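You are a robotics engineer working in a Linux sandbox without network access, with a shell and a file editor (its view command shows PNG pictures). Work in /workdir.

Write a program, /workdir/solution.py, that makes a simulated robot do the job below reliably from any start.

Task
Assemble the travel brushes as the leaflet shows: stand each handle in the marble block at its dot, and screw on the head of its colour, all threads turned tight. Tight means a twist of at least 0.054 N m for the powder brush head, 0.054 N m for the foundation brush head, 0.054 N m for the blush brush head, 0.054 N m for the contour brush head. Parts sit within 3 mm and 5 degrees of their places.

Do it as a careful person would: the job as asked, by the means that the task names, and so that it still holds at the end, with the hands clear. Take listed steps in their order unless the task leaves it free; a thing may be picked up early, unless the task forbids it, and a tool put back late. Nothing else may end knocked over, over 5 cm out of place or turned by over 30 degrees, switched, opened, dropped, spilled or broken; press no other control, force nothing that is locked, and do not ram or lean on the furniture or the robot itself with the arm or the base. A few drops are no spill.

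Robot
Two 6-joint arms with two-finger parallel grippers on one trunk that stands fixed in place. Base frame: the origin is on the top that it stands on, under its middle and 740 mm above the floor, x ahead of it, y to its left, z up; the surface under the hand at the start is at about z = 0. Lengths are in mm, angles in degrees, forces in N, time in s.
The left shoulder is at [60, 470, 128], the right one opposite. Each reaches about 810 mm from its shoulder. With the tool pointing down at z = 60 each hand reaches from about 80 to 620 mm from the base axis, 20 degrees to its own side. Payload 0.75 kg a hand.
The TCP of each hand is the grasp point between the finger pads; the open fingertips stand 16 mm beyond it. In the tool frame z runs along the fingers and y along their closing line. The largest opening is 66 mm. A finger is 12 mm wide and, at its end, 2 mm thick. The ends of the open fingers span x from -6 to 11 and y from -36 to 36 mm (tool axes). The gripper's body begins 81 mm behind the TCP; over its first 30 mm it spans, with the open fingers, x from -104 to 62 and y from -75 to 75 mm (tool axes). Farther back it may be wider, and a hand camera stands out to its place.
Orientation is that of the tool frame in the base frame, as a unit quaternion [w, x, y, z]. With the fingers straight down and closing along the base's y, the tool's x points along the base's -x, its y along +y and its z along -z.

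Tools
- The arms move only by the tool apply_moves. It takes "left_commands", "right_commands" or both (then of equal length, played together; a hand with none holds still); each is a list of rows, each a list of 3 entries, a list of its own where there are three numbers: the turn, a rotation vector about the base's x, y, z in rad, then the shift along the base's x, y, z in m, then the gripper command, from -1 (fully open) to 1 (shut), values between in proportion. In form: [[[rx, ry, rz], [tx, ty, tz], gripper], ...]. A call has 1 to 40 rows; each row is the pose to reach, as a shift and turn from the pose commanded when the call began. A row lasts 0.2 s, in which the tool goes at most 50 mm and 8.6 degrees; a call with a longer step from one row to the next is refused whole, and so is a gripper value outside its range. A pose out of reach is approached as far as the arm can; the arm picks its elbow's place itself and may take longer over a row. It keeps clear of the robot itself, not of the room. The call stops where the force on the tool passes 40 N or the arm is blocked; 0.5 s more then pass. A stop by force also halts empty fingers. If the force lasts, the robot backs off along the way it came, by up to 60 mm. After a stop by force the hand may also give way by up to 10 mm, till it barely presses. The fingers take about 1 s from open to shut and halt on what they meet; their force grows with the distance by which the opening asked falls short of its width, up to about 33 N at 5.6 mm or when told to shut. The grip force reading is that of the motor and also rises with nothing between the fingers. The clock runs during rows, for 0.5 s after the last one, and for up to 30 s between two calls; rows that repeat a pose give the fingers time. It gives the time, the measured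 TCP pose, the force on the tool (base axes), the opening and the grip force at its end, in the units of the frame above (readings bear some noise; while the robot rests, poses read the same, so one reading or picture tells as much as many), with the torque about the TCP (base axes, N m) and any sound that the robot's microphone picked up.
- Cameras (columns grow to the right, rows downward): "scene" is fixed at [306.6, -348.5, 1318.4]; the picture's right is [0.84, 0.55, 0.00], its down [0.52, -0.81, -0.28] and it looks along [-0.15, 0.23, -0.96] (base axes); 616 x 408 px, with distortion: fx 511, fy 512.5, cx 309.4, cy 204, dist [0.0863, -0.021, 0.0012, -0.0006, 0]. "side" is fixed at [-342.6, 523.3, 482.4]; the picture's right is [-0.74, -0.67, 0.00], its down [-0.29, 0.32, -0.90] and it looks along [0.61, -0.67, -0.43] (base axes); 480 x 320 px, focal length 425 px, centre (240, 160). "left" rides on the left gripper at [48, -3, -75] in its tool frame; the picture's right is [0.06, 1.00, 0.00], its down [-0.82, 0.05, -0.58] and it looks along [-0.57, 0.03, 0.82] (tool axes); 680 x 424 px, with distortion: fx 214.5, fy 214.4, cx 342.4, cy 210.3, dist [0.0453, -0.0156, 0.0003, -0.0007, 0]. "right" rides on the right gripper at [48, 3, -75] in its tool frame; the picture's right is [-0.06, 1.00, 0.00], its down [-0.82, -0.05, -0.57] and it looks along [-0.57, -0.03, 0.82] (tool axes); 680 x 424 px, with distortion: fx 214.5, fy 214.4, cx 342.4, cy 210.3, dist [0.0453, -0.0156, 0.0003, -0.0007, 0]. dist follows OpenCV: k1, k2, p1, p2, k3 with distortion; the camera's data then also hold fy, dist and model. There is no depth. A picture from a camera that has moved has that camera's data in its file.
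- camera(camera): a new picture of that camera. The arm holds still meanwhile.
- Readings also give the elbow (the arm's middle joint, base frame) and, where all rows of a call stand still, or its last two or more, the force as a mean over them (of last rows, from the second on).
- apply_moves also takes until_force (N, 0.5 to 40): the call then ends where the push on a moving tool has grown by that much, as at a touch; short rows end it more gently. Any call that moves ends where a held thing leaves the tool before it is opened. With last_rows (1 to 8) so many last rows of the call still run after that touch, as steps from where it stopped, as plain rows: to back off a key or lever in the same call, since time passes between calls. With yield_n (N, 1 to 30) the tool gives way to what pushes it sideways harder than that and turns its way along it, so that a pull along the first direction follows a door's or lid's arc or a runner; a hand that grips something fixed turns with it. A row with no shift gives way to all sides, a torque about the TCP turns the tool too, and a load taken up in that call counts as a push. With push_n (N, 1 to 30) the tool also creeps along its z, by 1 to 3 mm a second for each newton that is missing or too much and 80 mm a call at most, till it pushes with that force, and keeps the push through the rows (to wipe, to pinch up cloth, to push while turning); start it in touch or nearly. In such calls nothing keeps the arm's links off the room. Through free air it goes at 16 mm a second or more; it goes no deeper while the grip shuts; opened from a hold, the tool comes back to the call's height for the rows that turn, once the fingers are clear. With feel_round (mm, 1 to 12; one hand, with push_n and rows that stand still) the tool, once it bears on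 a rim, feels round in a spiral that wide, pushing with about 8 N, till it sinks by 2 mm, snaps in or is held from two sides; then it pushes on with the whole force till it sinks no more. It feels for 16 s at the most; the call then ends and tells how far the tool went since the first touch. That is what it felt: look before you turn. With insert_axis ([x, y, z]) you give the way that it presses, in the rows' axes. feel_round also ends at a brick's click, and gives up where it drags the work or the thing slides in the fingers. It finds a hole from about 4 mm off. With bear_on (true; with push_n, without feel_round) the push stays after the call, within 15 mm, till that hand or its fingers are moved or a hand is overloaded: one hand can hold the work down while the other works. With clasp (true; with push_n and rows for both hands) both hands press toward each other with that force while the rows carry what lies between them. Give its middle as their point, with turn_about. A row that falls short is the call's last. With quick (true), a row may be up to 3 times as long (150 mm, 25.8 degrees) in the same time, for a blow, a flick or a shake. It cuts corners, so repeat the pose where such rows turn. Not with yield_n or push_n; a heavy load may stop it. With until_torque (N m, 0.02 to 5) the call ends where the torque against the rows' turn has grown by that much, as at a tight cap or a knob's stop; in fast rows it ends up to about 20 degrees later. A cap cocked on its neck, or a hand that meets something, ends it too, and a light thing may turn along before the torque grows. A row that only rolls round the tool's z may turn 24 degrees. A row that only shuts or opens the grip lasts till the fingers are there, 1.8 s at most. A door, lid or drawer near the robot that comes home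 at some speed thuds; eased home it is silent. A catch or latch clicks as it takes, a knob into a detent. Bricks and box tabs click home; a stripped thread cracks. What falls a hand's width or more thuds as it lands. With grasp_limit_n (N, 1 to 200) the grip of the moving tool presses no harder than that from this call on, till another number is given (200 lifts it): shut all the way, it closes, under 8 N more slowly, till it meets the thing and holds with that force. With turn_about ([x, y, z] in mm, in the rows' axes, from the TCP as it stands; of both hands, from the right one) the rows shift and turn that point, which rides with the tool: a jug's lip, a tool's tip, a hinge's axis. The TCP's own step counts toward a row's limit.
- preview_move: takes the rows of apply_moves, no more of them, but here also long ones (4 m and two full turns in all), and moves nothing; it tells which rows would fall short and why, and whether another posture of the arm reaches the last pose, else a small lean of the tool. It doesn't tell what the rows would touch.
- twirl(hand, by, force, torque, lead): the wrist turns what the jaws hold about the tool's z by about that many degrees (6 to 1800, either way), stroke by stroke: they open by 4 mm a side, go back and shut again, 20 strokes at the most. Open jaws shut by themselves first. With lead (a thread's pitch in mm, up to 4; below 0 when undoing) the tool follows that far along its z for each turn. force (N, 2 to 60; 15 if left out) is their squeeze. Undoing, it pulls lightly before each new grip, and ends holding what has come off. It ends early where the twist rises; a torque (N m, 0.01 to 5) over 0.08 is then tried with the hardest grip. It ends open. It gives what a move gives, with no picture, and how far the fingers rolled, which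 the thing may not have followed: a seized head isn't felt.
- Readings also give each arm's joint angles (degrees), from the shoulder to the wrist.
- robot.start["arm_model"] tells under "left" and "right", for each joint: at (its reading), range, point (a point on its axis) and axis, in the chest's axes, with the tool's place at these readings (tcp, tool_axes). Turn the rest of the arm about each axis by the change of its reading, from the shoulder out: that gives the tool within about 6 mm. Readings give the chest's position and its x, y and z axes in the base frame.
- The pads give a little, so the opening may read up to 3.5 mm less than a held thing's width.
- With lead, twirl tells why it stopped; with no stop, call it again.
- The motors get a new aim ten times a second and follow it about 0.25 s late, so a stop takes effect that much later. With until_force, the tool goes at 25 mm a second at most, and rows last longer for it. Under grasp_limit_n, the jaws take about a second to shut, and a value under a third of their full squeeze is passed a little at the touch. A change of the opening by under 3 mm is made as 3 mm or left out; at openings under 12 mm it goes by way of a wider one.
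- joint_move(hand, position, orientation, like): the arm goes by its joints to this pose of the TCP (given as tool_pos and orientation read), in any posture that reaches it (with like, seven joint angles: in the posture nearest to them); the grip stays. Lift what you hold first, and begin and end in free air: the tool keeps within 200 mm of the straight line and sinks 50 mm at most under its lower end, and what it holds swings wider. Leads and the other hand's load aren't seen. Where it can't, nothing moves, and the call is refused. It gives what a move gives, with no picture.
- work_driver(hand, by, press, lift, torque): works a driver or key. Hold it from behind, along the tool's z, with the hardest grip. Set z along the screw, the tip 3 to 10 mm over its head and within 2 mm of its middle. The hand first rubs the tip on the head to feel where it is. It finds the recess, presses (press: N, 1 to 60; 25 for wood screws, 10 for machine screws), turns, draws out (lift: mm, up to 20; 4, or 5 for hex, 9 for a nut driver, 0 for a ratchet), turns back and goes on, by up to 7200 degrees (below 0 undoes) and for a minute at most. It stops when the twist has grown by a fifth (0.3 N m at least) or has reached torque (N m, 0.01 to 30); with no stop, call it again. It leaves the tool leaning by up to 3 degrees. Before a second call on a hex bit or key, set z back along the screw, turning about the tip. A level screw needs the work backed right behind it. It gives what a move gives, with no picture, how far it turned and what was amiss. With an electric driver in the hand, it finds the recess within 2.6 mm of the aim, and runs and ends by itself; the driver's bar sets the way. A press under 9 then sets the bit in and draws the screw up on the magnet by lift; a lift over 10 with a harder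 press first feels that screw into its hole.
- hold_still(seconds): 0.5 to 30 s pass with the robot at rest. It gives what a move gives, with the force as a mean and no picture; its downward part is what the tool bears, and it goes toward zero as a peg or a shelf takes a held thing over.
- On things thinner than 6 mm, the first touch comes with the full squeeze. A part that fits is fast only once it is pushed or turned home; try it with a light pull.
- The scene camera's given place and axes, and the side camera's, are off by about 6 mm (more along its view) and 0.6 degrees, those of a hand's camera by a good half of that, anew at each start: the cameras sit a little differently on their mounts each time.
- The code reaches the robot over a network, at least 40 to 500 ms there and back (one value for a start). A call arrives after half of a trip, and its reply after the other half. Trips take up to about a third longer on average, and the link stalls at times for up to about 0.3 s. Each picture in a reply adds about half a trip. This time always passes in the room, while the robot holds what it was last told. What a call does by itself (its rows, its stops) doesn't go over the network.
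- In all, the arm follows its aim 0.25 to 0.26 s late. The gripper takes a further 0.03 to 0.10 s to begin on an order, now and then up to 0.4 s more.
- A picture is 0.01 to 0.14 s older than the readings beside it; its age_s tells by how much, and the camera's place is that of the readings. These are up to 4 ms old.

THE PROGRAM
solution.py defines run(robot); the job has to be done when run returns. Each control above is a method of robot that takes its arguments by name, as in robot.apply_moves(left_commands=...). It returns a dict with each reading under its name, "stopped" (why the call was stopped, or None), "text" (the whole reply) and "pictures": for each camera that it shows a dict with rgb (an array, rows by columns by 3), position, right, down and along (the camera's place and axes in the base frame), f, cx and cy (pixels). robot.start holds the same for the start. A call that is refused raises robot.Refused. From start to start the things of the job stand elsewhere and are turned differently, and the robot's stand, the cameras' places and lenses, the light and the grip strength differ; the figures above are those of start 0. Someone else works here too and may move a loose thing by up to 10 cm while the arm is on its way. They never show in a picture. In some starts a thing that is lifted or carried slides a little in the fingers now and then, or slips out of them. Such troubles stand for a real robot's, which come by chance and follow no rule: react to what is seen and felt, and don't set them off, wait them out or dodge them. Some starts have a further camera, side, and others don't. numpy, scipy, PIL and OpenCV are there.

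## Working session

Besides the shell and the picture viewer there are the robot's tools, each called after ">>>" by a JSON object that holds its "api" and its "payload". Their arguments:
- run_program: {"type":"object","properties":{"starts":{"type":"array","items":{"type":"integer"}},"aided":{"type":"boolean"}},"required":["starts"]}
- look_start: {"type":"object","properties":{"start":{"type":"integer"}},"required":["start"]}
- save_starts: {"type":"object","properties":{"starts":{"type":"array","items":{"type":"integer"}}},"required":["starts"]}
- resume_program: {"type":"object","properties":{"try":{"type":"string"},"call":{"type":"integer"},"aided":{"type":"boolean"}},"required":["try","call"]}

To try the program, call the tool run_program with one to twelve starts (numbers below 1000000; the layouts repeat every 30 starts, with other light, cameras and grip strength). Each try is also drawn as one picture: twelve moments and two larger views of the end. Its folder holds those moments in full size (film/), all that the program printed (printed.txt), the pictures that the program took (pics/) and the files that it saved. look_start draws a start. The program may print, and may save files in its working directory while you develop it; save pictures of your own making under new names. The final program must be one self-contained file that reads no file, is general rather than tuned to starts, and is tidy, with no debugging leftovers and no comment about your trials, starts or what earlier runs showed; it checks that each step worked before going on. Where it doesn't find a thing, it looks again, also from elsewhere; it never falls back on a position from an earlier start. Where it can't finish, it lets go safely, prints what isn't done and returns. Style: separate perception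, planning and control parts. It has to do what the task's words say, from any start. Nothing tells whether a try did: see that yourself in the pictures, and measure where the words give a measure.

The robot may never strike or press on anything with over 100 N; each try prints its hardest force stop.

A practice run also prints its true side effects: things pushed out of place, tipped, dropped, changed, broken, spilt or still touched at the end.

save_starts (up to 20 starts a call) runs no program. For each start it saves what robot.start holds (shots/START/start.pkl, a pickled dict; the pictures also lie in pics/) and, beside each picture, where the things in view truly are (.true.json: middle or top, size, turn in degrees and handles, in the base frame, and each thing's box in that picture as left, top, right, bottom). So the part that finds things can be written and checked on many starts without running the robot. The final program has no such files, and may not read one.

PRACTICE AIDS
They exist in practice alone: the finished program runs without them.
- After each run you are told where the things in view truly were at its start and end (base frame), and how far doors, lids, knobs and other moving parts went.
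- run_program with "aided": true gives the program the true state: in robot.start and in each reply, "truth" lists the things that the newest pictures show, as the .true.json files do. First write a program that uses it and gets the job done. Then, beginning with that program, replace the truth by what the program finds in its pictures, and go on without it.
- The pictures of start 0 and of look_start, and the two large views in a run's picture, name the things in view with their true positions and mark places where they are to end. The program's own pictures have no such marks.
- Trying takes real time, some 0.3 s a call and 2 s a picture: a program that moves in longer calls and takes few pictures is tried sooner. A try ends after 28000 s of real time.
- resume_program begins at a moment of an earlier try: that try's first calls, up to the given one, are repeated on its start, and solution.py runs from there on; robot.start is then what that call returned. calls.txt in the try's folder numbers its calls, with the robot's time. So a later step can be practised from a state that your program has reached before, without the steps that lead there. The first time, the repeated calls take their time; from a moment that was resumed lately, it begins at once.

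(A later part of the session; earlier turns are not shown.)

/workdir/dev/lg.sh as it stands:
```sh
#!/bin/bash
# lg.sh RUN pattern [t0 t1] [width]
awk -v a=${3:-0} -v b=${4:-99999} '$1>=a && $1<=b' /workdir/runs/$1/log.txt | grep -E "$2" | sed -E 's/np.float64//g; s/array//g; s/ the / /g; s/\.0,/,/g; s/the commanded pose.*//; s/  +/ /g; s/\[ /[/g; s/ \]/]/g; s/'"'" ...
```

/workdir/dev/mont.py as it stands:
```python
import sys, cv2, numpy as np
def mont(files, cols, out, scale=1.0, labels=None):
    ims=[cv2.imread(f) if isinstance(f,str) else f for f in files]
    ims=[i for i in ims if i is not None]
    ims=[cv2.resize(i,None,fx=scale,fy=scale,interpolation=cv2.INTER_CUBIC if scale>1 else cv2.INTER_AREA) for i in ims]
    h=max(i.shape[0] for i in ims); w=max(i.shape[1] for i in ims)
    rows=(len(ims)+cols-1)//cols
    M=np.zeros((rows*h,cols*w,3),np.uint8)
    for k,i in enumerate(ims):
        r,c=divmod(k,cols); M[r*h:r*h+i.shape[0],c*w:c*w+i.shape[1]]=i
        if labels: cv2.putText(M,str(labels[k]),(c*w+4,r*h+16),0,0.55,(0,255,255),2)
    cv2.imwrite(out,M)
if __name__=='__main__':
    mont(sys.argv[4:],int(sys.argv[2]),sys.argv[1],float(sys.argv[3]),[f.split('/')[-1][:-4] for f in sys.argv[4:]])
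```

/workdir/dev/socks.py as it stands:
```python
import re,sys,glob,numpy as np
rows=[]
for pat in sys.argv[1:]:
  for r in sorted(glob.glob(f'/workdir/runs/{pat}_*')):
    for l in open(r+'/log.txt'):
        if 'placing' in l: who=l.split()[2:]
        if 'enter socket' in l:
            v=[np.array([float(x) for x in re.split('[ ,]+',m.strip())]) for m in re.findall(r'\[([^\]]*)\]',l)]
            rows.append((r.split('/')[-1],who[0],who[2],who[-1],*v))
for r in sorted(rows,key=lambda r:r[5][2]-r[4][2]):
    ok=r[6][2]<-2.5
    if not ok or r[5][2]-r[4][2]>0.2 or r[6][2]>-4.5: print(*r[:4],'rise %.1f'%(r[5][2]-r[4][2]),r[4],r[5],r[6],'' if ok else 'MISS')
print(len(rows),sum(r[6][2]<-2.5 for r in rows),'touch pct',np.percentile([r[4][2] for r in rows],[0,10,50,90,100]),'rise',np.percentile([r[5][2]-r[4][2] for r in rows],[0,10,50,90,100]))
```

```bash
cd /workdir && python3 dev/socks.py 035; cat src/p_place.py
```

```text
035_start77 left black 90.0 rise -4.1 [ 0.66 -4.41  7.04] [-3.14  2.55  2.91] [-0.88  0.5   0.48] MISS
035_start77 left black 90.0 rise -3.3 [ 0.4  -4.16  6.6 ] [-2.47  1.43  3.25] [-1.83  0.11  1.99] MISS
035_start77 left black 90.0 rise -3.2 [-0.5  -4.12  6.46] [-2.98  2.43  3.25] [-1.35  0.13  1.73] MISS
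035_start77 left black 90.0 rise -2.7 [-0.36 -3.25  6.42] [-2.26  0.99  3.68] [-1.01  0.52  1.32] MISS
035_start77 left black 90.0 rise -2.7 [ 0.48 -2.8   5.77] [-2.94  2.96  3.07] [-1.12  0.09  0.86] MISS
035_start77 left black 90.0 rise -2.6 [ 0.55 -2.96  6.23] [-1.84  1.44  3.67] [-0.96  0.32  1.56] MISS
035_start77 left black 90.0 rise -2.5 [ 0.16 -3.39  5.88] [-2.79  2.1   3.38] [-1.38  0.3   1.55] MISS
035_start77 left black 90.0 rise -2.1 [ 1.88 -1.33  4.82] [-2.64  2.99  2.77] [-1.1  -0.    1.49] MISS
035_start77 left black 90.0 rise -1.8 [ 0.71 -2.92  5.42] [-2.82  2.69  3.66] [-1.65 -0.58  2.18] MISS
035_start77 left black 90.0 rise -1.7 [ 0.38 -3.01  4.88] [-2.78  2.76  3.16] [-0.89  0.1   1.13] MISS
035_start77 left black 90.0 rise -1.5 [-0.27 -3.57  6.44] [-3.1   1.94  4.9 ] [-0.93  0.68  1.68] MISS
035_start77 left purple -90.0 rise -0.9 [0.12 2.34 8.1 ] [ 3.27 -2.78  7.17] [ 1.06 -1.84  0.81] MISS
035_start77 left purple -90.0 rise -0.6 [0.72 2.11 7.1 ] [ 4.58 -3.57  6.46] [ 1.84 -1.56 -0.5 ] MISS
035_start77 left black 90.0 rise -0.6 [ 0.87 -2.56  8.21] [-3.13  2.43  7.64] [-1.52  0.04  1.18] MISS
035_start77 left purple -90.0 rise 0.1 [0.3  1.7  7.63] [ 3.82 -2.69  7.73] [ 0.54 -1.3   0.39] MISS
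035_start77 left purple -90.0 rise 0.2 [0.65 3.58 6.11] [ 3.17 -2.1   6.32] [ 1.26 -1.71  0.38] MISS
035_start77 left purple -90.0 rise 0.4 [0.62 2.78 6.94] [ 3.84 -3.38  7.32] [ 1.17 -1.82  0.55] MISS
035_start77 left purple -90.0 rise 0.6 [0.2  1.99 7.31] [ 3.47 -2.99  7.89] [ 1.71 -1.62  0.1 ] MISS
035_start77 left purple -90.0 rise 0.6 [0.91 2.45 6.19] [ 2.86 -3.42  6.84] [ 1.8  -0.68  0.37] MISS
035_start77 left purple -90.0 rise 0.7 [-0.32  2.67  6.64] [ 3.32 -1.93  7.3 ] [ 1.26 -0.78 -0.22] MISS
035_start78 right black -90.0 rise 0.8 [-2.49  2.91  1.87] [-0.97  1.75  2.7 ] [-0.08  0.93 -9.09] 
035_start77 left purple -90.0 rise 0.9 [-0.58  3.61  6.29] [ 3.51 -1.58  7.17] [ 0.89 -0.72  0.47] MISS
035_start78 right purple 90.0 rise 1.2 [-1.73 -3.85  1.74] [-0.17  1.12  2.98] [-0.25  0.55 -8.19] 
035_start77 left black 90.0 rise 1.3 [ 0.41 -3.37  4.14] [-3.61  2.27  5.44] [-1.28  0.67  2.  ] MISS
035_start77 left purple -90.0 rise 1.4 [-0.92  3.91  5.54] [ 3.71 -1.99  6.97] [ 2.12 -1.31 -0.7 ] MISS
035_start77 left purple -90.0 rise 1.5 [-0.08  2.27  6.75] [ 2.62 -5.02  8.25] [ 1.28 -1.01  0.26] MISS
035_start77 left purple -90.0 rise 1.6 [-0.35  4.26  4.92] [ 3.3  -2.71  6.54] [ 2.05 -0.81 -0.11] MISS
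035_start78 right teal -90.0 rise 1.9 [-1.3   3.1   0.57] [ 0.86 -2.29  2.45] [-0.06 -1.41 -6.59] 
035_start77 left purple -90.0 rise 1.9 [0.79 3.64 7.94] [ 3.48 -2.61  9.86] [ 1.54 -1.31  0.1 ] MISS
035_start77 left purple -90.0 rise 2.0 [0.07 4.94 5.49] [ 2.53 -2.86  7.46] [ 1.16 -0.81 -0.07] MISS
035_start77 left purple -90.0 rise 2.1 [0.82 2.24 6.92] [ 3.48 -3.33  9.  ] [ 1.4  -1.6   0.57] MISS
035_start77 left black 90.0 rise 2.1 [ 0.31 -2.55  3.65] [-3.58  2.27  5.8 ] [-1.    0.44  1.36] MISS
035_start77 left purple -90.0 rise 2.3 [0.61 4.57 8.05] [ 3.59 -2.86 10.31] [ 1.25 -1.5   0.74] MISS
035_start77 left black 90.0 rise 2.4 [ 0.18 -3.53  3.48] [-2.92  3.11  5.83] [-0.86  0.1   0.21] MISS
035_start77 left black 90.0 rise 2.6 [ 1.4  -2.36  6.96] [-3.07  2.27  9.53] [-0.69 -1.03  1.69] MISS
035_start77 left purple -90.0 rise 2.6 [-0.1   3.78  5.53] [ 2.88 -4.14  8.18] [ 1.67 -1.03  0.6 ] MISS
035_start77 left black 90.0 rise 2.7 [ 0.15 -2.84  4.71] [-3.27  1.3   7.41] [-1.5   0.24  2.21] MISS
035_start77 left purple -90.0 rise 2.9 [-0.13  3.38  6.53] [ 2.26 -3.41  9.47] [ 1.17 -0.56  0.  ] MISS
035_start77 left black 90.0 rise 3.0 [ 0.65 -3.59  3.54] [-2.42  1.91  6.53] [-0.85  0.27  0.87] MISS
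035_start77 left purple -90.0 rise 3.9 [0.12 6.29 6.63] [ 2.87 -2.05 10.51] [ 1.18 -1.    0.27] MISS
035_start77 left black 90.0 rise 4.0 [ 0.89 -2.11  5.57] [-2.77  1.2   9.61] [-1.8  -0.18  1.94] MISS
035_start77 left purple -90.0 rise 4.1 [0.24 5.66 6.06] [ 3.33 -3.09 10.2 ] [ 1.06 -1.65  0.35] MISS
035_start77 left black 90.0 rise 5.1 [-0.02 -3.03  5.25] [-3.69  1.28 10.32] [-0.8   0.2   0.63] MISS
46 6 touch pct [0.57  2.03  6.085 7.47  8.21 ] rise [-4.13  -2.63   0.745  2.965  5.07 ]
# ======================================================================================
# Control: standing a handle, and screwing on a head
# ======================================================================================

TURNING_SQUEEZES = (17, 24, 33)     # N; the pads slip on a tight head, which keeps its thread from stripping
TIGHT_TWIST = 0.1                   # N m; well above the 0.054 asked for, as the torque reading is noisy
FREE_TWIST = 0.03


def begin_placing(arm):
    """Bring the held part over its place, after a look from higher up. Gives the plan for putting it there."""
    arm.other.park()
    plan = plan_placing(arm, arm.held, arm.hold)[0]
    if plan is None:
        raise Trouble(f"the {arm.hand} arm cannot bring {arm.held} to its place")
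    note("placing", arm.hand, arm.held, np.degrees(wrap(plan.yaw - heading(arm.table.block[:3, 0]))))  #DEV
    for lookout in arm.planner.detours(arm.planner.posture(plan.tool(arm.hold, *plan.EXTREMES[0])))[1:2]:
        arm.travel(lookout)
        see_block(arm, arm.look(), 7.0)
    arm.travel(arm.planner.posture(plan.tool(arm.hold, *plan.EXTREMES[0])))
    view = arm.look()
    see_held(arm, view)
    see_block(arm, view, 7.0)
    return plan


def foot_offset(arm, plan):
    return plan.offset(apply(arm.tool, arm.hold[:3, 3]))


def enter_socket(arm, plan):
    """Dip the butt's low corner into the socket, slide it into the socket's corner, and right it as it goes in."""
    hold, tilt = arm.hold, plan.TILT
    arm.move(plan.tool(hold, 7, -2, tilt), step=6)
    arm.settle(plan.tool(hold, 7, -2, tilt), hold[:3, 3], across=1.0, along=3.0, tries=3)
    arm.move(plan.tool(hold, -0.5 - plan.lag, -2, tilt), step=3)
    log = [foot_offset(arm, plan)]  #DEV
    touch = min(foot_offset(arm, plan)[2], plan.TOUCH) - plan.lag
    arm.move(plan.tool(hold, touch - 0.5, 2, tilt), step=1.5)
    log += [foot_offset(arm, plan)]  #DEV
    plan.lag = np.clip(plan.lag + foot_offset(arm, plan)[2] - plan.TOUCH - 0.5, 0.0, 3.0)
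    stops = ((touch - 4, 1.5, tilt), (-6, 0.7, tilt / 2), (-9, 0, 0))
    arm.pass_through([plan.tool(hold, *stop) for stop in stops], step=1.5)
    note("enter socket", *log, foot_offset(arm, plan), arm.reply[arm.hand + "_contact_force"])  #DEV
    return foot_offset(arm, plan)[2] < -2.5


def let_down(arm, plan):
    """Lower a handle as far as it goes freely, and let go. Drawn back, it would bind and lift the block."""
    for depth in (15, 22, SOCKET_DEPTH):
        arm.move(plan.tool(arm.hold, -depth), step=3)
        note("lowered", foot_offset(arm, plan), arm.reply[arm.hand + "_contact_force"])  #DEV
        if foot_offset(arm, plan)[2] > 5 - depth:
            break
    let_go(arm, WORKING_OPENING, 55)
    plan.handle.pose = arm.table.place_of(plan.handle)
    tell(arm.robot.camera(camera=arm.hand), plan.handle)  #DEV


def stand_handle(arm, handle):
    plan = begin_placing(arm)
    for _ in range(5):
        arm.move(plan.tool(arm.hold, 14, -2, plan.TILT), step=8)
        view = arm.look()
        see_held(arm, view)
        see_block(arm, view, 1.5)
        if enter_socket(arm, plan):
            handle.in_place = True
            return let_down(arm, plan)
        arm.move(plan.tool(arm.hold, 8), step=4)
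    raise Trouble(f"{handle} does not go into its socket")


def press_home(arm, handle):
    """Take a handle that has stuck in its socket again, and lower it the rest of the way."""
    arm.other.park()
    plan = plan_placing(arm, handle)[0]
    arm.plan_opening(2 * handle.radius + 27)
    arm.travel(arm.planner.posture(backed(top_grip(handle, handle.pose, plan.yaw, handle.top_grip), 65)))
    view = arm.look()
    see_block(arm, view, 7.0)
    sighting = sight_in_place(view, handle, arm.table.parts)
    if sighting is not None and rise_of(sighting, handle) > HEIGHT_TOLERANCE:
        handle.pose, handle.doubt = sighting.pose, sighting.covariance
        close_in(arm, handle, plan.yaw, handle.top_grip, [])
        let_down(arm, plan)


def bear_down(arm, plan, depth, aside=0.0):
    """Aim the upright head this deep, circling a little to shake off friction.

    Gives how high its foot is then seen over the stud's tip. The readings won't do for that, as the arm flexes.
    """
    near, goal = plan.tool(arm.hold, 1.5 - depth, aside), plan.tool(arm.hold, -depth, aside)
    arm.pass_through([near, *(shifted(near, step) for step in ring(1.8, 5)), near, goal], step=2.5)
    view = arm.look()
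    fit = follow_block(view, arm.table.block, 3.0, arm.table.parts)
    block = arm.table.block if fit is None else fit.pose
    return apply(inverse(block) @ view.tool, arm.hold[:3, 3])[2] - (HANDLE_LENGTH - SOCKET_DEPTH)


def feel_tip(arm, plan):
    """Press the head's foot, set off centre, on the stud's tip.

    Gives the depth to aim at for that, and the foot's height there as it is read and as it is seen.
    """
    arm.pass_through([plan.tool(arm.hold, 4, plan.OFF_CENTRE), plan.tool(arm.hold, -3, plan.OFF_CENTRE)], step=3)
    log = [foot_offset(arm, plan)[2]]  #DEV
    for depth in (6, 9, 12):
        before = arm.tool[2, 3]
        arm.move(plan.tool(arm.hold, -depth, plan.OFF_CENTRE), step=3)
        log += [foot_offset(arm, plan)[2]]  #DEV
        if before - arm.tool[2, 3] < 1.3:
            break
    seen = bear_down(arm, plan, depth, plan.OFF_CENTRE)
    note("tip", foot_offset(arm, plan), depth, np.array(log), arm.reply[arm.hand + "_contact_force"], "SEEN", seen)  #DEV
    return depth, foot_offset(arm, plan)[2], seen


def enter_stud(arm, plan, depth, tip_read, tip_seen):
    """Touch the stud with the tilted foot, draw the foot across until its bore has caught the stud, and right it."""
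    hold, tilt = arm.hold, plan.TILT
    arm.move(plan.tool(hold, tip_read + 7, 2.5, tilt), step=6)
    arm.settle(plan.tool(hold, tip_read + 7, 2.5, tilt), hold[:3, 3], across=0.8, along=3.0, tries=3)
    log = [foot_offset(arm, plan)]  #DEV
    arm.move(plan.tool(hold, 0.5 - depth, 2.5, tilt), step=2.5)
    drift = foot_offset(arm, plan)[0]
    log += [foot_offset(arm, plan)]  #DEV
    arm.move(plan.tool(hold, -0.5 - depth, -7, tilt), step=1.2)
    log += [foot_offset(arm, plan)]  #DEV
    arm.pass_through([plan.tool(hold, -1 - depth, -1, tilt / 2), plan.tool(hold, -1.7 - depth)], step=1.2)
    plan.lead -= 0.5 * drift
    for _ in range(3):
        share = (tip_seen - bear_down(arm, plan, depth + STUD_LEAD_IN)) / STUD_LEAD_IN
        note("enter stud", tip_read, *log, foot_offset(arm, plan), arm.reply[arm.hand + "_contact_force"], "READ", tip_read - foot_offset(arm, plan)[2], "SUNK", share * STUD_LEAD_IN)  #DEV
        if not 0.4 < share < 0.85:
            break
    return share > 0.72


def set_head(arm, head):
    plan = begin_placing(arm)
    for _ in range(6):
        depth, tip_read, tip_seen = feel_tip(arm, plan)
        felt = arm.hold
        arm.pass_through([plan.tool(arm.hold, 8, 4.0), backed(plan.tool(arm.hold, 14), 0, -12)], step=6)
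        if abs(tip_seen) > 2.5:
            slide_hold(arm, 0.8 * tip_seen)
        view = arm.look()
        see_held(arm, view)
        see_block(arm, view, 1.5)
        plan.handle.doubt = spread([0.6, 0.6, 0.3], [0.4, 0.4, 2.0])
        see_part(arm, plan.handle, 0.1, view)
        change = arm.hold[2, 3] - felt[2, 3]
        if abs(change) < 1.5 and enter_stud(arm, plan, depth, tip_read - change, tip_seen - change):
            head.in_place, head.turned = True, 0.0
            arm.set_opening(WORKING_OPENING)
            arm.held, head.pose = None, arm.table.place_of(head)
            return
    raise Trouble(f"{head} does not go onto its stud")


def slide_hold(arm, farther):
    """The held part is this much farther out than thought: along the line of sight, where pictures tell little."""
    ray = arm.hold[:3, 3] - arm.model.mount()[:3, 3]
    arm.hold = shifted(arm.hold, ray * farther / ray[2])


def reach_head(arm, head):
    """Bring the open fingers around a head that is on its stud."""
    arm.other.park()
    plan = plan_placing(arm, head)[0]
    arm.plan_opening(WORKING_OPENING + 4)
    arm.travel(arm.planner.posture(backed(turning_grip(arm.table, head, plan.yaw), head.length - 3)))
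    see_block(arm, arm.look(), 7.0)
    arm.settle(backed(turning_grip(arm.table, head, plan.yaw), head.length - 3), across=1.5, along=4.0)
    arm.move(turning_grip(arm.table, head, plan.yaw), step=8)


def centre_on(arm, head):
    goal = turning_grip(arm.table, head, heading(-arm.tool[:3, 0]))
    arm.settle(goal, across=1.0, along=2.8, tries=3)
    arm.settle(goal, across=2.0, along=3.5)
    if np.linalg.norm(arm.miss(goal)[:3]) > 4.5:
        raise Trouble(f"the {arm.hand} hand does not come to {head}")


def grip_to_turn(arm, head, squeeze=TURNING_SQUEEZES[0]):
    arm.set_opening(0.0, grasp_limit_n=squeeze)
    if not arm.grips(head):
        raise Trouble(f"the fingers missed {head}")


def stroke(arm, head, start, end):
    """Turn the head with the last joint. Tells whether it went freely all the way."""
    arm.roll_to(start)
    centre_on(arm, head)
    grip_to_turn(arm, head)
    with suppress(Stopped):
        arm.roll_to(end, rad(15), until_torque=0.06)
    head.turned += abs(arm.joints[5] - start)
    note("stroke", np.degrees([start, arm.joints[5], head.turned]), arm.twist, apply(inverse(head.pose), arm.tool[:3, 3]), arm.opening)  #DEV
    arm.set_opening(WORKING_OPENING)
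    return abs(arm.joints[5] - end) < rad(4)


def resisting_twist(arm, head, way, squeeze):
    """How much more torque a short turn takes with the head gripped than with the fingers open."""
    arm.roll_to(arm.aim[5] + way * rad(8), rad(5))
    free = arm.twist
    grip_to_turn(arm, head, squeeze)
    arm.roll_to(arm.aim[5] + way * rad(12), rad(5))
    gain = arm.twist - free
    arm.set_opening(WORKING_OPENING)
    return gain


def mean_twist(arm, head, start, way, squeeze):
    """The resisting twist, taken again until its mean is clearly more or less than tight."""
    gains = []
    while len(gains) < 6:
        if len(gains) % 3 == 0:
            arm.roll_to(start)
            centre_on(arm, head)
        gains.append(resisting_twist(arm, head, way, squeeze))
        if len(gains) >= 3 and abs(np.mean(gains) - TIGHT_TWIST) > 0.05 / np.sqrt(len(gains)):
            break
    note("resisting", squeeze, np.array(gains), np.mean(gains))  #DEV
    return np.mean(gains)


def tighten(arm, head, start, way):
    """Turn against the thread's end, squeezing harder while the pads slip too easily. Tells whether it is tight."""
    for squeeze in TURNING_SQUEEZES:
        twist_felt = mean_twist(arm, head, start, way, squeeze)
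        if not FREE_TWIST < twist_felt < TIGHT_TWIST:
            return twist_felt > FREE_TWIST
    return twist_felt > 0.75 * TIGHT_TWIST


def screw_tight(arm, head):
    """Turn the head stroke by stroke, until the pads slip on it. Near the thread's end the strokes are short."""
    arm.move(turning_grip(arm.table, head, heading(-arm.tool[:3, 0])))
    first, last = plan_stroke(arm, head)
    way = np.sign(last - first)
    for _ in range(24):
        length = min(abs(last - first), max(THREAD_TURN + rad(20) - head.turned, rad(45)))
        went_freely = stroke(arm, head, first, first + way * length)
        if (head.turned > THREAD_TURN or not went_freely) and tighten(arm, head, first, way):
            arm.move(backed(arm.tool, head.length - 3), step=15)
            tell(arm.robot.camera(camera=arm.hand), head, arm.table.handles[head.colour])  #DEV
            return
    raise Trouble(f"{head} does not become tight")
```

```bash
cd /workdir && cat src/l_places.py src/m_arm.py
```

```text
# ======================================================================================
# Planning: putting parts in their places
# ======================================================================================

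WORKING_OPENING = 30.0


class SocketPlan:
    """Tool poses for standing a handle in its socket, with the hand at one yaw."""

    TILT = rad(12)
    TOUCH = 1.5                 # at this height the tilted butt meets the socket's rim
    EXTREMES = ((35, -2, TILT), (0, 2, TILT), (-SOCKET_DEPTH, 0, 0))
    TURNS = ((90, 0), (-90, 5), (0, 10), (180, 10))

    def __init__(self, table, handle, yaw, way):
        self.table, self.handle, self.yaw, self.way = table, handle, yaw, way
        self.lag = 0.0          # how much lower to aim, against the arm's friction

    def tool(self, hold, height, aside=0.0, tilt=0.0):
        """The tool's pose that has the butt this high over the block's top.

        With a tilt, one corner of the butt is lowest. `aside` shifts the butt toward that corner, and most
        along the pads, where its place is least sure.
        """
        mouth = self.table.block @ pose(None, SOCKETS[self.handle.colour])
        ahead = np.round(mouth[:3, :3].T @ rot(Z * self.yaw) @ X)
        across = self.way * np.cross(Z, ahead)
        place = mouth @ pose(rot(np.cross(Z, ahead + across) * tilt), (1.6 * ahead + across) * aside + Z * height)
        tools = [place @ pose(rot(Z * k * np.pi / 2)) @ inverse(hold) for k in range(4)]
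        return min(tools, key=lambda tool: abs(wrap(heading(-tool[:3, 0]) - self.yaw)))

    def offset(self, point):
        """Where a point is from the socket's mouth."""
        return apply(inverse(self.table.block), point) - SOCKETS[self.handle.colour]


class StudPlan:
    """Tool poses for setting a head on its handle's stud, with the hand at one yaw."""

    TILT = rad(12)
    OFF_CENTRE = 6.5            # at this offset the stud meets the foot beside its bore
    EXTREMES = ((22, 0, 0), (5, 2, TILT), (-4, -5, TILT))
    TURNS = ((90, 0), (-90, 5))

    def __init__(self, table, head, yaw, way):
        self.table, self.handle, self.yaw = table, table.handles[head.colour], yaw
        self.ahead, self.across = rot(Z * yaw) @ X, way * rot(Z * yaw) @ Y
        self.lead = 0.0         # how far ahead to aim, against the arm's drift

    @property
    def tip(self):
        return apply(self.handle.pose, Z * HANDLE_LENGTH)

    def tool(self, hold, height, aside=0.0, tilt=0.0):
        """The tool's pose that has the head's foot this high over the stud's tip.

        With a tilt, the foot is lowest by one finger; `aside` shifts it toward that finger.
        """
        R = downward(self.yaw)
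        R = rot(np.cross(Z, self.across) * tilt) @ turn_onto(R @ hold[:3, 2], self.table.block[:3, 2]) @ R
        return pose(R, self.tip + Z * height + self.across * aside + self.ahead * self.lead - R @ hold[:3, 3])

    def offset(self, point):
        """Where a point is from the stud's tip: ahead, across and up."""
        return np.array([self.ahead, self.across, Z]) @ (point - self.tip)


def plan_placing(arm, part, hold=None):
    """This arm's best plan for putting the part in its place, and the least bend of its elbow in it."""
    if hold is None:
        hold = inverse(top_grip(part, pose(), 0.0, part.top_grip))
    kind = SocketPlan if isinstance(part, Handle) else StudPlan
    best, best_merit = (None, 0.0), -np.inf
    for turn, dislike in kind.TURNS:
        for way in (1, -1):
            plan = kind(arm.table, part, heading(arm.table.block[:3, 0]) + rad(turn), way)
            bend, gap, roll = arm.planner.assess([plan.tool(hold, *stop) for stop in kind.EXTREMES],
                                                 2 * part.radius, [part, plan.handle])
            merit = np.degrees(min(bend, rad(58)) + bend / 20) + min(gap, 8) - dislike
            if bend > 0 and gap > -2 and roll < rad(165) and merit > best_merit:
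                best, best_merit = (plan, bend), merit
    return best


def choose_placers(arms, part):
    """The arms that are fit to put the part in its place."""
    bends = [plan_placing(arm, part)[1] for arm in arms]
    note("bends", part, np.degrees(bends))  #DEV
    placers = [arm for arm, bend in zip(arms, bends) if bend > 0 and bend >= min(EASY_BEND, max(bends) - rad(6))]
    if not placers:
        raise Trouble(f"no arm reaches the place of {part}")
    return placers


def turning_grip(table, head, yaw):
    """The tool's pose for turning a head that is on its stud."""
    return top_grip(head, table.place_of(head), yaw, head.top_grip + 1.0)


def plan_stroke(arm, head):
    """The last joint's readings at the start and the end of the longest clear clockwise stroke."""
    way = -np.sign(arm.kinematics.chain(arm.joints)[1][5, 2])
    rolls = way * rad(np.arange(-160, 161, 10))
    shape, ignore = hand_points(WORKING_OPENING), [head, arm.table.handles[head.colour]]
    clear = [arm.planner.clearance(np.r_[arm.joints[:5], roll], shape, ignore)[0] > -1 for roll in rolls]
    spans = [(last - first, first, last) for first in range(len(rolls)) for last in range(first + 8, len(rolls))
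             if all(clear[first:last + 1])]
    if not spans:
        raise Trouble(f"there is no room to turn {head}")
    _, first, last = max(spans)
    return rolls[first], rolls[last]
# ======================================================================================
# Control: one arm
# ======================================================================================


def read_pose(reply, hand):
    w, x, y, z = reply[hand + "_orientation"]
    return pose(Rotation.from_quat([x, y, z, w]).as_matrix(), reply[hand + "_tool_pos"])


def blend(a, b, share):
    step = pose_error(b, a) * share
    return pose(rot(step[3:]) @ a[:3, :3], a[:3, 3] + step[:3])


class Arm:
    """Moves one arm to true poses, allowing for the sag and friction of its joints."""

    def __init__(self, robot, hand, table):
        self.robot, self.hand, self.table = robot, hand, table
        self.kinematics = Kinematics(robot.start["arm_model"][hand], np.array(robot.start["chest position"]))
        self.model = ArmModel(self.kinematics)
        self.planner = Planner(self)
        self.other = None
        self.grip = -1.0
        self.held, self.hold = None, None
        self.read(robot.start)
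        self.aim = self.joints.copy()
        self.slack = np.zeros(6)
        self.parked = False
        self.given_mounts = []
        self.white = np.ones(3)

    # ---- readings

    def read(self, reply):
        q = rad(np.array(reply[self.hand + "_joint angles"])[MOVING_JOINTS])
        T, J = self.kinematics.jacobian(q)
        self.read_pose = read_pose(reply, self.hand)
        weights = np.r_[np.full(3, 1 / 0.1), np.full(3, 1 / rad(0.06))]
        system = np.vstack([J * weights[:, None], np.eye(6) / rad(0.05)])
        error = np.r_[pose_error(self.read_pose, T) * weights, np.zeros(6)]
        self.joints = q + np.linalg.lstsq(system, error, rcond=None)[0]
        self.opening = reply[self.hand + "_opening"]
        self.twist = reply[self.hand + "_torque"][2]
        if self.held is not None:
            self.held.pose = self.tool @ self.hold
        self.reply = reply  #DEV
        clock(reply)  #DEV

    @property
    def tool(self):
        return self.model.tool(self.joints)

    def grips(self, part):
        return -4.7 < self.opening - 2 * part.radius < 0.8

    def picture(self):
        view = View(self.robot.camera(camera=self.hand)["pictures"][self.hand])
        self.given_mounts.append(inverse(self.read_pose) @ view.camera)
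        first = self.given_mounts[0]
        given = first @ twist(np.median([untwist(inverse(first) @ m) for m in self.given_mounts], axis=0))
        T, J = self.kinematics.jacobian(self.joints)
        error = pose_error(view.camera @ inverse(given), T)
        system = np.vstack([J * TURN_WEIGHT[:, None], np.eye(6) * 20])
        view.joints = self.joints + np.linalg.lstsq(system, np.r_[error * TURN_WEIGHT, np.zeros(6)], rcond=None)[0]
        return view

    def look(self):
        """A new picture, with the true pose of its camera and the fingers masked."""
        view = self.picture()
        view.tool = self.model.tool(view.joints)
        view.camera = view.tool @ self.model.mount()
        view.hidden = view.outline_mask(finger_hulls(view.tool, self.opening))
        view.white = self.white
        keep(self, view)  #DEV
        return view

    # ---- rows

    def friction(self, q):
        """The middle and half width of the band in which each joint ignores its aim."""
        load = self.kinematics.leverage(q)
        middle = rad([0, -0.186 * load[1], -0.094 - 0.066 * load[2], -0.1 * load[3], -0.1 * load[4], 0])
        half = rad([0.12, 0.4 + 0.097 * abs(load[1]), 0.33, 0.1, 0.2, 0.15])
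        return middle, half

    def split(self, start, end):
        """Joint aims from one to another, no farther apart than a row can go."""
        step = pose_error(self.kinematics.forward(end), self.kinematics.forward(start))
        if np.all(end[:5] == start[:5]):
            short = abs(end[5] - start[5]) < rad(23)
        else:
            short = np.linalg.norm(step[:3]) < 47 and np.linalg.norm(step[3:]) < rad(8.3)
        return [end] if short else self.split(start, (start + end) / 2) + self.split((start + end) / 2, end)

    def play(self, aims, **options):
        """Send these joint aims as rows."""
        self.parked = False
        poses = [aim for start, end in zip([self.aim, *aims], aims) for aim in self.split(start, end)]
        for first in range(0, len(poses), 40):
            start = self.kinematics.forward(self.aim)
            steps = [pose_error(self.kinematics.forward(aim), start) for aim in poses[first:first + 40]]
            rows = [[step[3:].tolist(), (step[:3] / 1000).tolist(), self.grip] for step in steps]
            reply = self.robot.apply_moves(**{self.hand + "_commands": rows}, **options)
            before = self.aim - self.joints
            turned = self.joints
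            self.aim = poses[first:first + 40][-1]
            self.read(reply)
            half = self.friction(self.joints)[1]
            self.slack = np.clip(self.slack + self.aim - self.joints - before, -half, half)
            moved = self.joints - turned
            self.slack += (np.sign(moved) * half - self.slack) * ramp(np.abs(moved), rad(0.06), rad(0.16))
            if reply["stopped"] or np.abs(self.aim - self.joints).max() > rad(12):
                note("STOPPED", self.hand, (reply["stopped"] or reply["text"])[:110], reply[self.hand + "_contact_force"], np.degrees(self.joints))  #DEV
                for arm in (self, self.other):      # a stop resets the aims of both arms
                    arm.read(reply)
                    arm.take_aim()
                raise Stopped(f"the {self.hand} arm {reply['stopped'] or 'fell short'}")

    def aims_for(self, path, push=0.85):
        """Aims that lead each joint by its friction, so that it follows the path of joint readings."""
        aims, last, lead = [], self.joints, np.zeros(6)
        for q in path:
            middle, half = self.friction(q)
            if np.any(q != last):
                lead = np.tanh((q - last) / rad(0.04))
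            aims.append(q + middle + push * half * lead)
            last = q
        return aims

    def take_aim(self):
        """Give the motors the present posture as their aim, so that the aim is known exactly."""
        aim = self.joints + self.friction(self.joints)[0]
        goal = self.kinematics.forward(aim)
        x, y, z, w = Rotation.from_matrix(goal[:3, :3]).as_quat().tolist()
        like = np.insert(np.degrees(aim), 2, 0.0).tolist()
        self.aim, self.slack = self.joints.copy(), np.zeros(6)
        try:
            self.read(self.robot.joint_move(hand=self.hand, position=goal[:3, 3].tolist(), orientation=[w, x, y, z],
                                            like=like))
        except self.robot.Refused:
            note("TAKE AIM REFUSED")  #DEV
            return
        self.aim = aim

    # ---- moves

    def line(self, start, seed, goal, step):
        """Joint readings along a straight line."""
        change = pose_error(goal, start)
        count = int(max(np.linalg.norm(change[:3]) / step, np.linalg.norm(change[3:]) / rad(7))) + 1
        path = []
        for k in range(1, count + 1):
            seed = self.model.solve(blend(start, goal, k / count), seed)
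            if seed is None:
                raise Trouble(f"the {self.hand} arm does not reach")
            path.append(seed)
        return path

    def follow(self, path, rest=1, **options):
        before = self.joints  #DEV
        self.play(self.aims_for(path + path[-1:] * rest), **options)
        record(self, "follow", before, path)  #DEV
        if len(path) > 1:
            self.slack = np.tanh((path[-1] - path[-2]) / rad(0.04)) * self.friction(self.joints)[1]

    def move(self, goal, step=30.0, rest=1, **options):
        self.follow(self.line(self.tool, self.joints, goal, step), rest, **options)

    def pass_through(self, goals, step):
        path, start = [self.joints], self.tool
        for goal in goals:
            path, start = path + self.line(start, path[-1], goal, step), goal
        self.follow(path[1:])

    def travel(self, q):
        if q is None:
            raise Trouble(f"the {self.hand} arm does not reach")
        self.follow(self.planner.route(q))

    def park(self):
        if not self.parked:
            side = SIDE[self.hand]
            self.travel(self.planner.posture(pose(downward(rad(-20 * side)), (330, 370 * side, 215))))
            self.parked = True

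    def miss(self, goal, point=(0, 0, 0)):
        """The shift of this point of the tool, and the turn, that are left to the goal, in the tool's axes."""
        tool = self.tool
        return (np.array([apply(goal, point) - apply(tool, point), pose_error(goal, tool)[3:]]) @ tool[:3, :3]).ravel()

    def nudge(self, goal, point, wrist_only):
        """A short step, made as a change of the present aims. The wrist's joints stick the least."""
        T, J = self.kinematics.jacobian(self.joints + self.model.correction(self.joints), point)
        J, miss = np.kron(np.eye(2), T[:3, :3].T) @ J, self.miss(goal, point)
        if wrist_only:
            change = np.r_[0, 0, 0, np.linalg.lstsq(J[[0, 1, 5], 3:], miss[[0, 1, 5]], rcond=None)[0]]
        else:
            change = np.linalg.lstsq(J, miss, rcond=None)[0]
        middle, half = self.friction(self.joints)
        lead = self.aim - self.joints - middle
        slack = np.clip(np.clip(self.slack, lead - rad(0.3), lead + rad(0.3)), -half, half)
        take_up = (np.sign(change) * half - slack) * ramp(np.abs(change), rad(0.02), rad(0.08))
        before = self.joints  #DEV
        self.play([self.aim + change + 0.85 * take_up])
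        record(self, "wrist" if wrist_only else "settle", before, [before + change])  #DEV
        note("nudge", self.hand, "w" * int(wrist_only), miss[:3], self.miss(goal, point) * [1, 1, 1, 57.3, 57.3, 57.3], level=2)  #DEV

    def settle(self, goal, point=(0, 0, 0), across=0.5, along=2.5, tries=5):
        """Work off what friction leaves of the way to the goal, for one point of the tool."""
        for _ in range(tries):
            miss = self.miss(goal, point)
            sideways = np.hypot(*miss[:2])
            if sideways < across and abs(miss[2]) < along:
                break
            if np.linalg.norm(miss[:3]) > 20 or np.linalg.norm(miss[3:]) > rad(10):
                self.move(goal)
            else:
                self.nudge(goal, point, sideways < 4.0 and abs(miss[2]) < along)

    def roll_to(self, angle, step=rad(22), **options):
        """Turn the last joint alone."""
        count = int(abs(angle - self.aim[5]) / step) + 1
        self.play([np.r_[self.aim[:5], a] for a in np.linspace(self.aim[5], angle, count + 1)[1:]], **options)

    def plan_opening(self, opening):
        """The fingers go to this opening during the next move."""
        self.grip = float(np.clip(1 - 2 * opening / FULL_OPENING, -1, 1))

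    def set_opening(self, opening, **options):
        """Move the fingers while the arm comes to rest where it is."""
        self.plan_opening(opening)
        self.play([self.joints + self.friction(self.joints)[0]] * 3, **options)
```

```bash
cd /workdir && cat dev/tools.py | head -120; ls runs/035_start77 | head -30; grep -n "" runs/035_start77/calls.txt | awk -F: '{print $0}' | sed -n '1,3p'; dev/lg.sh 035_start77 '.' 510 545 250
```

```text
import sys; sys.path.insert(0,'/workdir/dev')
import build,cv2,numpy as np,json,pickle,glob
from mont import mont
g=build.load(); globals().update(g)
def truth(s): return {t['name']:t for f in glob.glob(f'/workdir/shots/{s%30}/pics/*.true.json') for t in json.load(open(f))['things']}
HEADN=dict(pink='powder',teal='foundation',black='blush',purple='contour')
def overlay(v,T,edges,size=420,reach=2,hidden=None,pad=12):
    px=v.project(apply(T,edges.points)); f,n,ins,fd=locate_edges(v,T,edges,reach,hidden)
    ok=v.shows(px,None) | True
    lo=np.maximum(px.min(0)-pad,0); hi=np.minimum(px.max(0)+pad,[680,424]); c=(lo+hi)/2; s=size/max(hi-lo)
    M=np.array([[s,0,size/2-s*c[0]],[0,s,size/2-s*c[1]]])
    im=cv2.warpAffine(v.bgr,M,(size,size),flags=cv2.INTER_CUBIC)
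    P=lambda p:tuple(np.round((M@np.r_[p,1])*4).astype(int))
    for p,q,a,b in zip(px,f,ins,fd):
        if a: cv2.circle(im,P(p),5,(0,255,0) if b and np.linalg.norm(p-q)<.7 else (0,0,255),-1,cv2.LINE_AA,2)
        if b and np.linalg.norm(p-q)>=.7: cv2.line(im,P(p),P(q),(0,255,255),1,cv2.LINE_AA,2)
    return im
def eye_of(v,T): return apply(inverse(T),v.camera[:3,3])
def lying(c,yaw):
    h=rot(Z*rad(yaw))@X; return pose(np.c_[Z,np.cross(h,Z),h],np.array(c)-h*42.5)
def part_of(v,kind,colour):
    for k,c,P,D,ip in v.d['parts']:
        if k==kind and c==colour:
            p=(Handle if k=='Handle' else Head)(c); p.pose,p.doubt,p.in_place=P,D,ip; return p
def crop(v,box,s=4):
    return cv2.resize(v.bgr[box[1]:box[3],box[0]:box[2]],None,fx=s,fy=s,interpolation=cv2.INTER_CUBIC)
import re
def followed(run):
    """(view number, kind, colour) of each follow in a run's log"""
    out=[];n=None
    for l in open(f'/workdir/runs/{run}/log.txt'):
        m=re.search(r'view (\d+)',l); n=int(m[1]) if m else n
        m=re.search(r'follow the (\w+) (\w+)',l)
        if m and (n,m[2].capitalize(),m[1]) not in out: out.append((n,m[2].capitalize(),m[1]))
    return out
def show_fits(items,cols=6,size=280):
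    """the pose as it stood at the next view, drawn on each view"""
    ims=[];lab=[]
    for run,n in items:
        v=load_view(run,n); k,c=[f[1:] for f in followed(run) if f[0]==n][-1]
        try: w=load_view(run,n+1)
        except FileNotFoundError: w=v
        p=part_of(w,k,c)
        if c in v.d['held'] and k.lower() in v.d['held']: p.pose=v.tool@inverse(w.tool)@p.pose if w.hand==v.hand else part_of(v,k,c).pose
        ims.append(overlay(v,p.pose,part_edges(p)(eye_of(v,p.pose)),size)); lab.append(n)
    mont(ims,cols,'/workdir/view/m.png',1,lab)
def moves(run):
    out=[]
    with open(f'/workdir/runs/{run}/moves.pkl','rb') as f:
        while True:
            try: out.append(pickle.load(f))
            except EOFError: return out
def plot(series,size=(500,330),title=''):
    """series: (xs, ys, colour, joined)"""
    im=np.full((size[1],size[0],3),255,np.uint8); A=np.vstack([np.c_[s[0],s[1]] for s in series]); lo,hi=A.min(0),A.max(0); lo,hi=lo-.06*(hi-lo)-1e-6,hi+.06*(hi-lo)+1e-6
    P=lambda x,y:(int((x-lo[0])/(hi[0]-lo[0])*size[0]),int((hi[1]-y)/(hi[1]-lo[1])*size[1]))
    for ax in(0,1):
        r=(hi[ax]-lo[ax])/6; st=10**np.floor(np.log10(r)); st*=min((1,2,5,10),key=lambda k:abs(k*st-r))
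        for t in np.arange(np.ceil(lo[ax]/st),hi[ax]/st)*st:
            a,b=(P(t,lo[1]),P(t,hi[1])) if ax==0 else (P(lo[0],t),P(hi[0],t)); cv2.line(im,a,b,(220,220,220)); cv2.putText(im,f'{t:.3g}',(a[0]+2,a[1]-3),0,.38,(0,0,0))
    for xs,ys,c,j in series:
        pts=[P(x,y) for x,y in zip(xs,ys)]
        for p in pts: cv2.circle(im,p,2,c,-1)
        if j: cv2.polylines(im,[np.array(pts)],False,c)
    cv2.putText(im,title,(50,16),0,.5,(0,0,0)); return im
calls.txt
film
film.png
log.txt
moves.pkl
pics
printed.txt
solution.py
v001.pkl
v002.pkl
v003.pkl
v004.pkl
v005.pkl
v006.pkl
v007.pkl
v008.pkl
v009.pkl
v010.pkl
v011.pkl
v012.pkl
v013.pkl
v014.pkl
v015.pkl
v016.pkl
v017.pkl
v018.pkl
v019.pkl
v020.pkl
v021.pkl
v022.pkl
1:1 0.9 s joint_move
2:2 3.1 s apply_moves
3:3 3.2 s camera
510 nudge left w [0.61 -0.55 0.45] [-1.03 1.45 -1.08 -0.37 -0.46 -0.25]
510 nudge left w [-1.03 1.45 -1.08] [-1.43 1.1 -1.64 -0.24 -0.35 -0.19]
511 nudge left w [-1.43 1.1 -1.64] [-0.56 -0.12 -2.23 0.2 0.06 -0.05]
513 grip left purple handle 14.8
513 hold before centring [15.49 -1.16 55.85] [-0.32 0.01 -0.95]
516 view 70 left [134.23 25.15 132.53] 14.8
516 follow purple handle 0.91/0.80 raw [-0.01 0.49 -0.59 0.81 0.38 0.02] at [135.14 21.62 73.99] sd [0.76 0.16 0.75]
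516 follow purple handle 0.84/0.79 raw [2.14 0.52 -0.31 0.82 -0.73 0.06] at [135.76 23.3 73.91] sd [1.23 0.18 1.14]
516 hold [15.56 -0.45 56.55] [-18.17 0.74 -54.34] 0.8
516 placing left purple handle -90.0
516 route left 12 12.0 [(67.8), (77.7)] [45.1 14.25 83.64 11.37 76.22 7.65]
521 view 71 left [350.44 119.03 180.58] 14.8
521 block (151, 0.87, ([1.59, -1.73, 1.62, 0.2 , -0.24, 0.3]), ([281.69, 41.34, 37.57])) [151, 151, 111, 149]
521 route left 2 4.0 [(84.8), (32.7)] [45.03 16.23 89.09 11.58 69.11 6.45]
523 view 72 left [353.67 118.32 138.77] 14.8
523 follow purple handle 0.90/0.77 raw [0.25 0.02 0.09 0.05 0.03 -0.1] at [339.2 115.41 81.99] sd [0.68 0.15 0.66]
523 follow purple handle 0.90/0.76 raw [0.76 0.01 0.17 0.04 -0.19 -0.04] at [338.82 115.77 82.18] sd [1.19 0.16 1.12]
523 hold [15.65 -0.47 56.54] [-18.16 0.77 -54.34] 0.77
523 block (117, 0.8, ([0.63, -0.41, 0.06, -0.21, -0.25, 0.15]), ([282.4 , 41.58, 37.62])) [115, 117, None, 113]
526 view 73 left [353.43 119.24 117.99] 14.8
526 follow purple handle 0.85/0.78 raw [-0.3 -0.01 -0.11 0.04 0.09 -0.1] at [339.17 116.31 61.2] sd [0.62 0.14 0.6]
526 follow purple handle 0.84/0.80 raw [2.08 0.12 0.36 0.12 -0.93 -0.18] at [337.76 117.4 61.56] sd [1.17 0.15 1.11]
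526 hold [15.54 -0.47 56.52] [-18.08 0.8 -54.37] 0.78
526 block (109, 0.77, ([0.39, 0.05, 0.16, -0.04, -0.04, 0.]), ([282.6 , 41.92, 37.78])) [109, 109, 107, 109]
529 nudge left [2.64 -0.85 8.91] [0.08 -0.7 1.94 0.25 0.12 -0.15]
538 enter socket [0.79 3.64 7.94] [3.48 -2.61 9.86] [1.54 -1.31 0.1] [10.8, -13.3, -1.4]
541 view 74 left [350.69 120.1 117.95] 14.8
541 follow purple handle 0.88/0.77 raw [0.01 -0.06 -0.02 -0.03 0.07 0.07] at [336.42 117.21 61.18] sd [0.58 0.14 0.55]
541 follow purple handle 0.88/0.83 raw [2.32 0.12 0.33 0.06 -1.03 -0.19] at [334.95 118.29 61.47] sd [1.15 0.15 1.1]
541 hold [15.55 -0.44 56.51] [-18.04 0.77 -54.38] 0.77
541 block (110, 0.79, ([-0.24, -0.28, -0.21, -0.03, 0.09, 0.01]), ([282.68, 41.56, 37.57])) [110, 110, 110, 110]
544 nudge left [1.86 0.21 9.93] [-0.51 -0.48 1.59 0. -0.09 -0.52]
```

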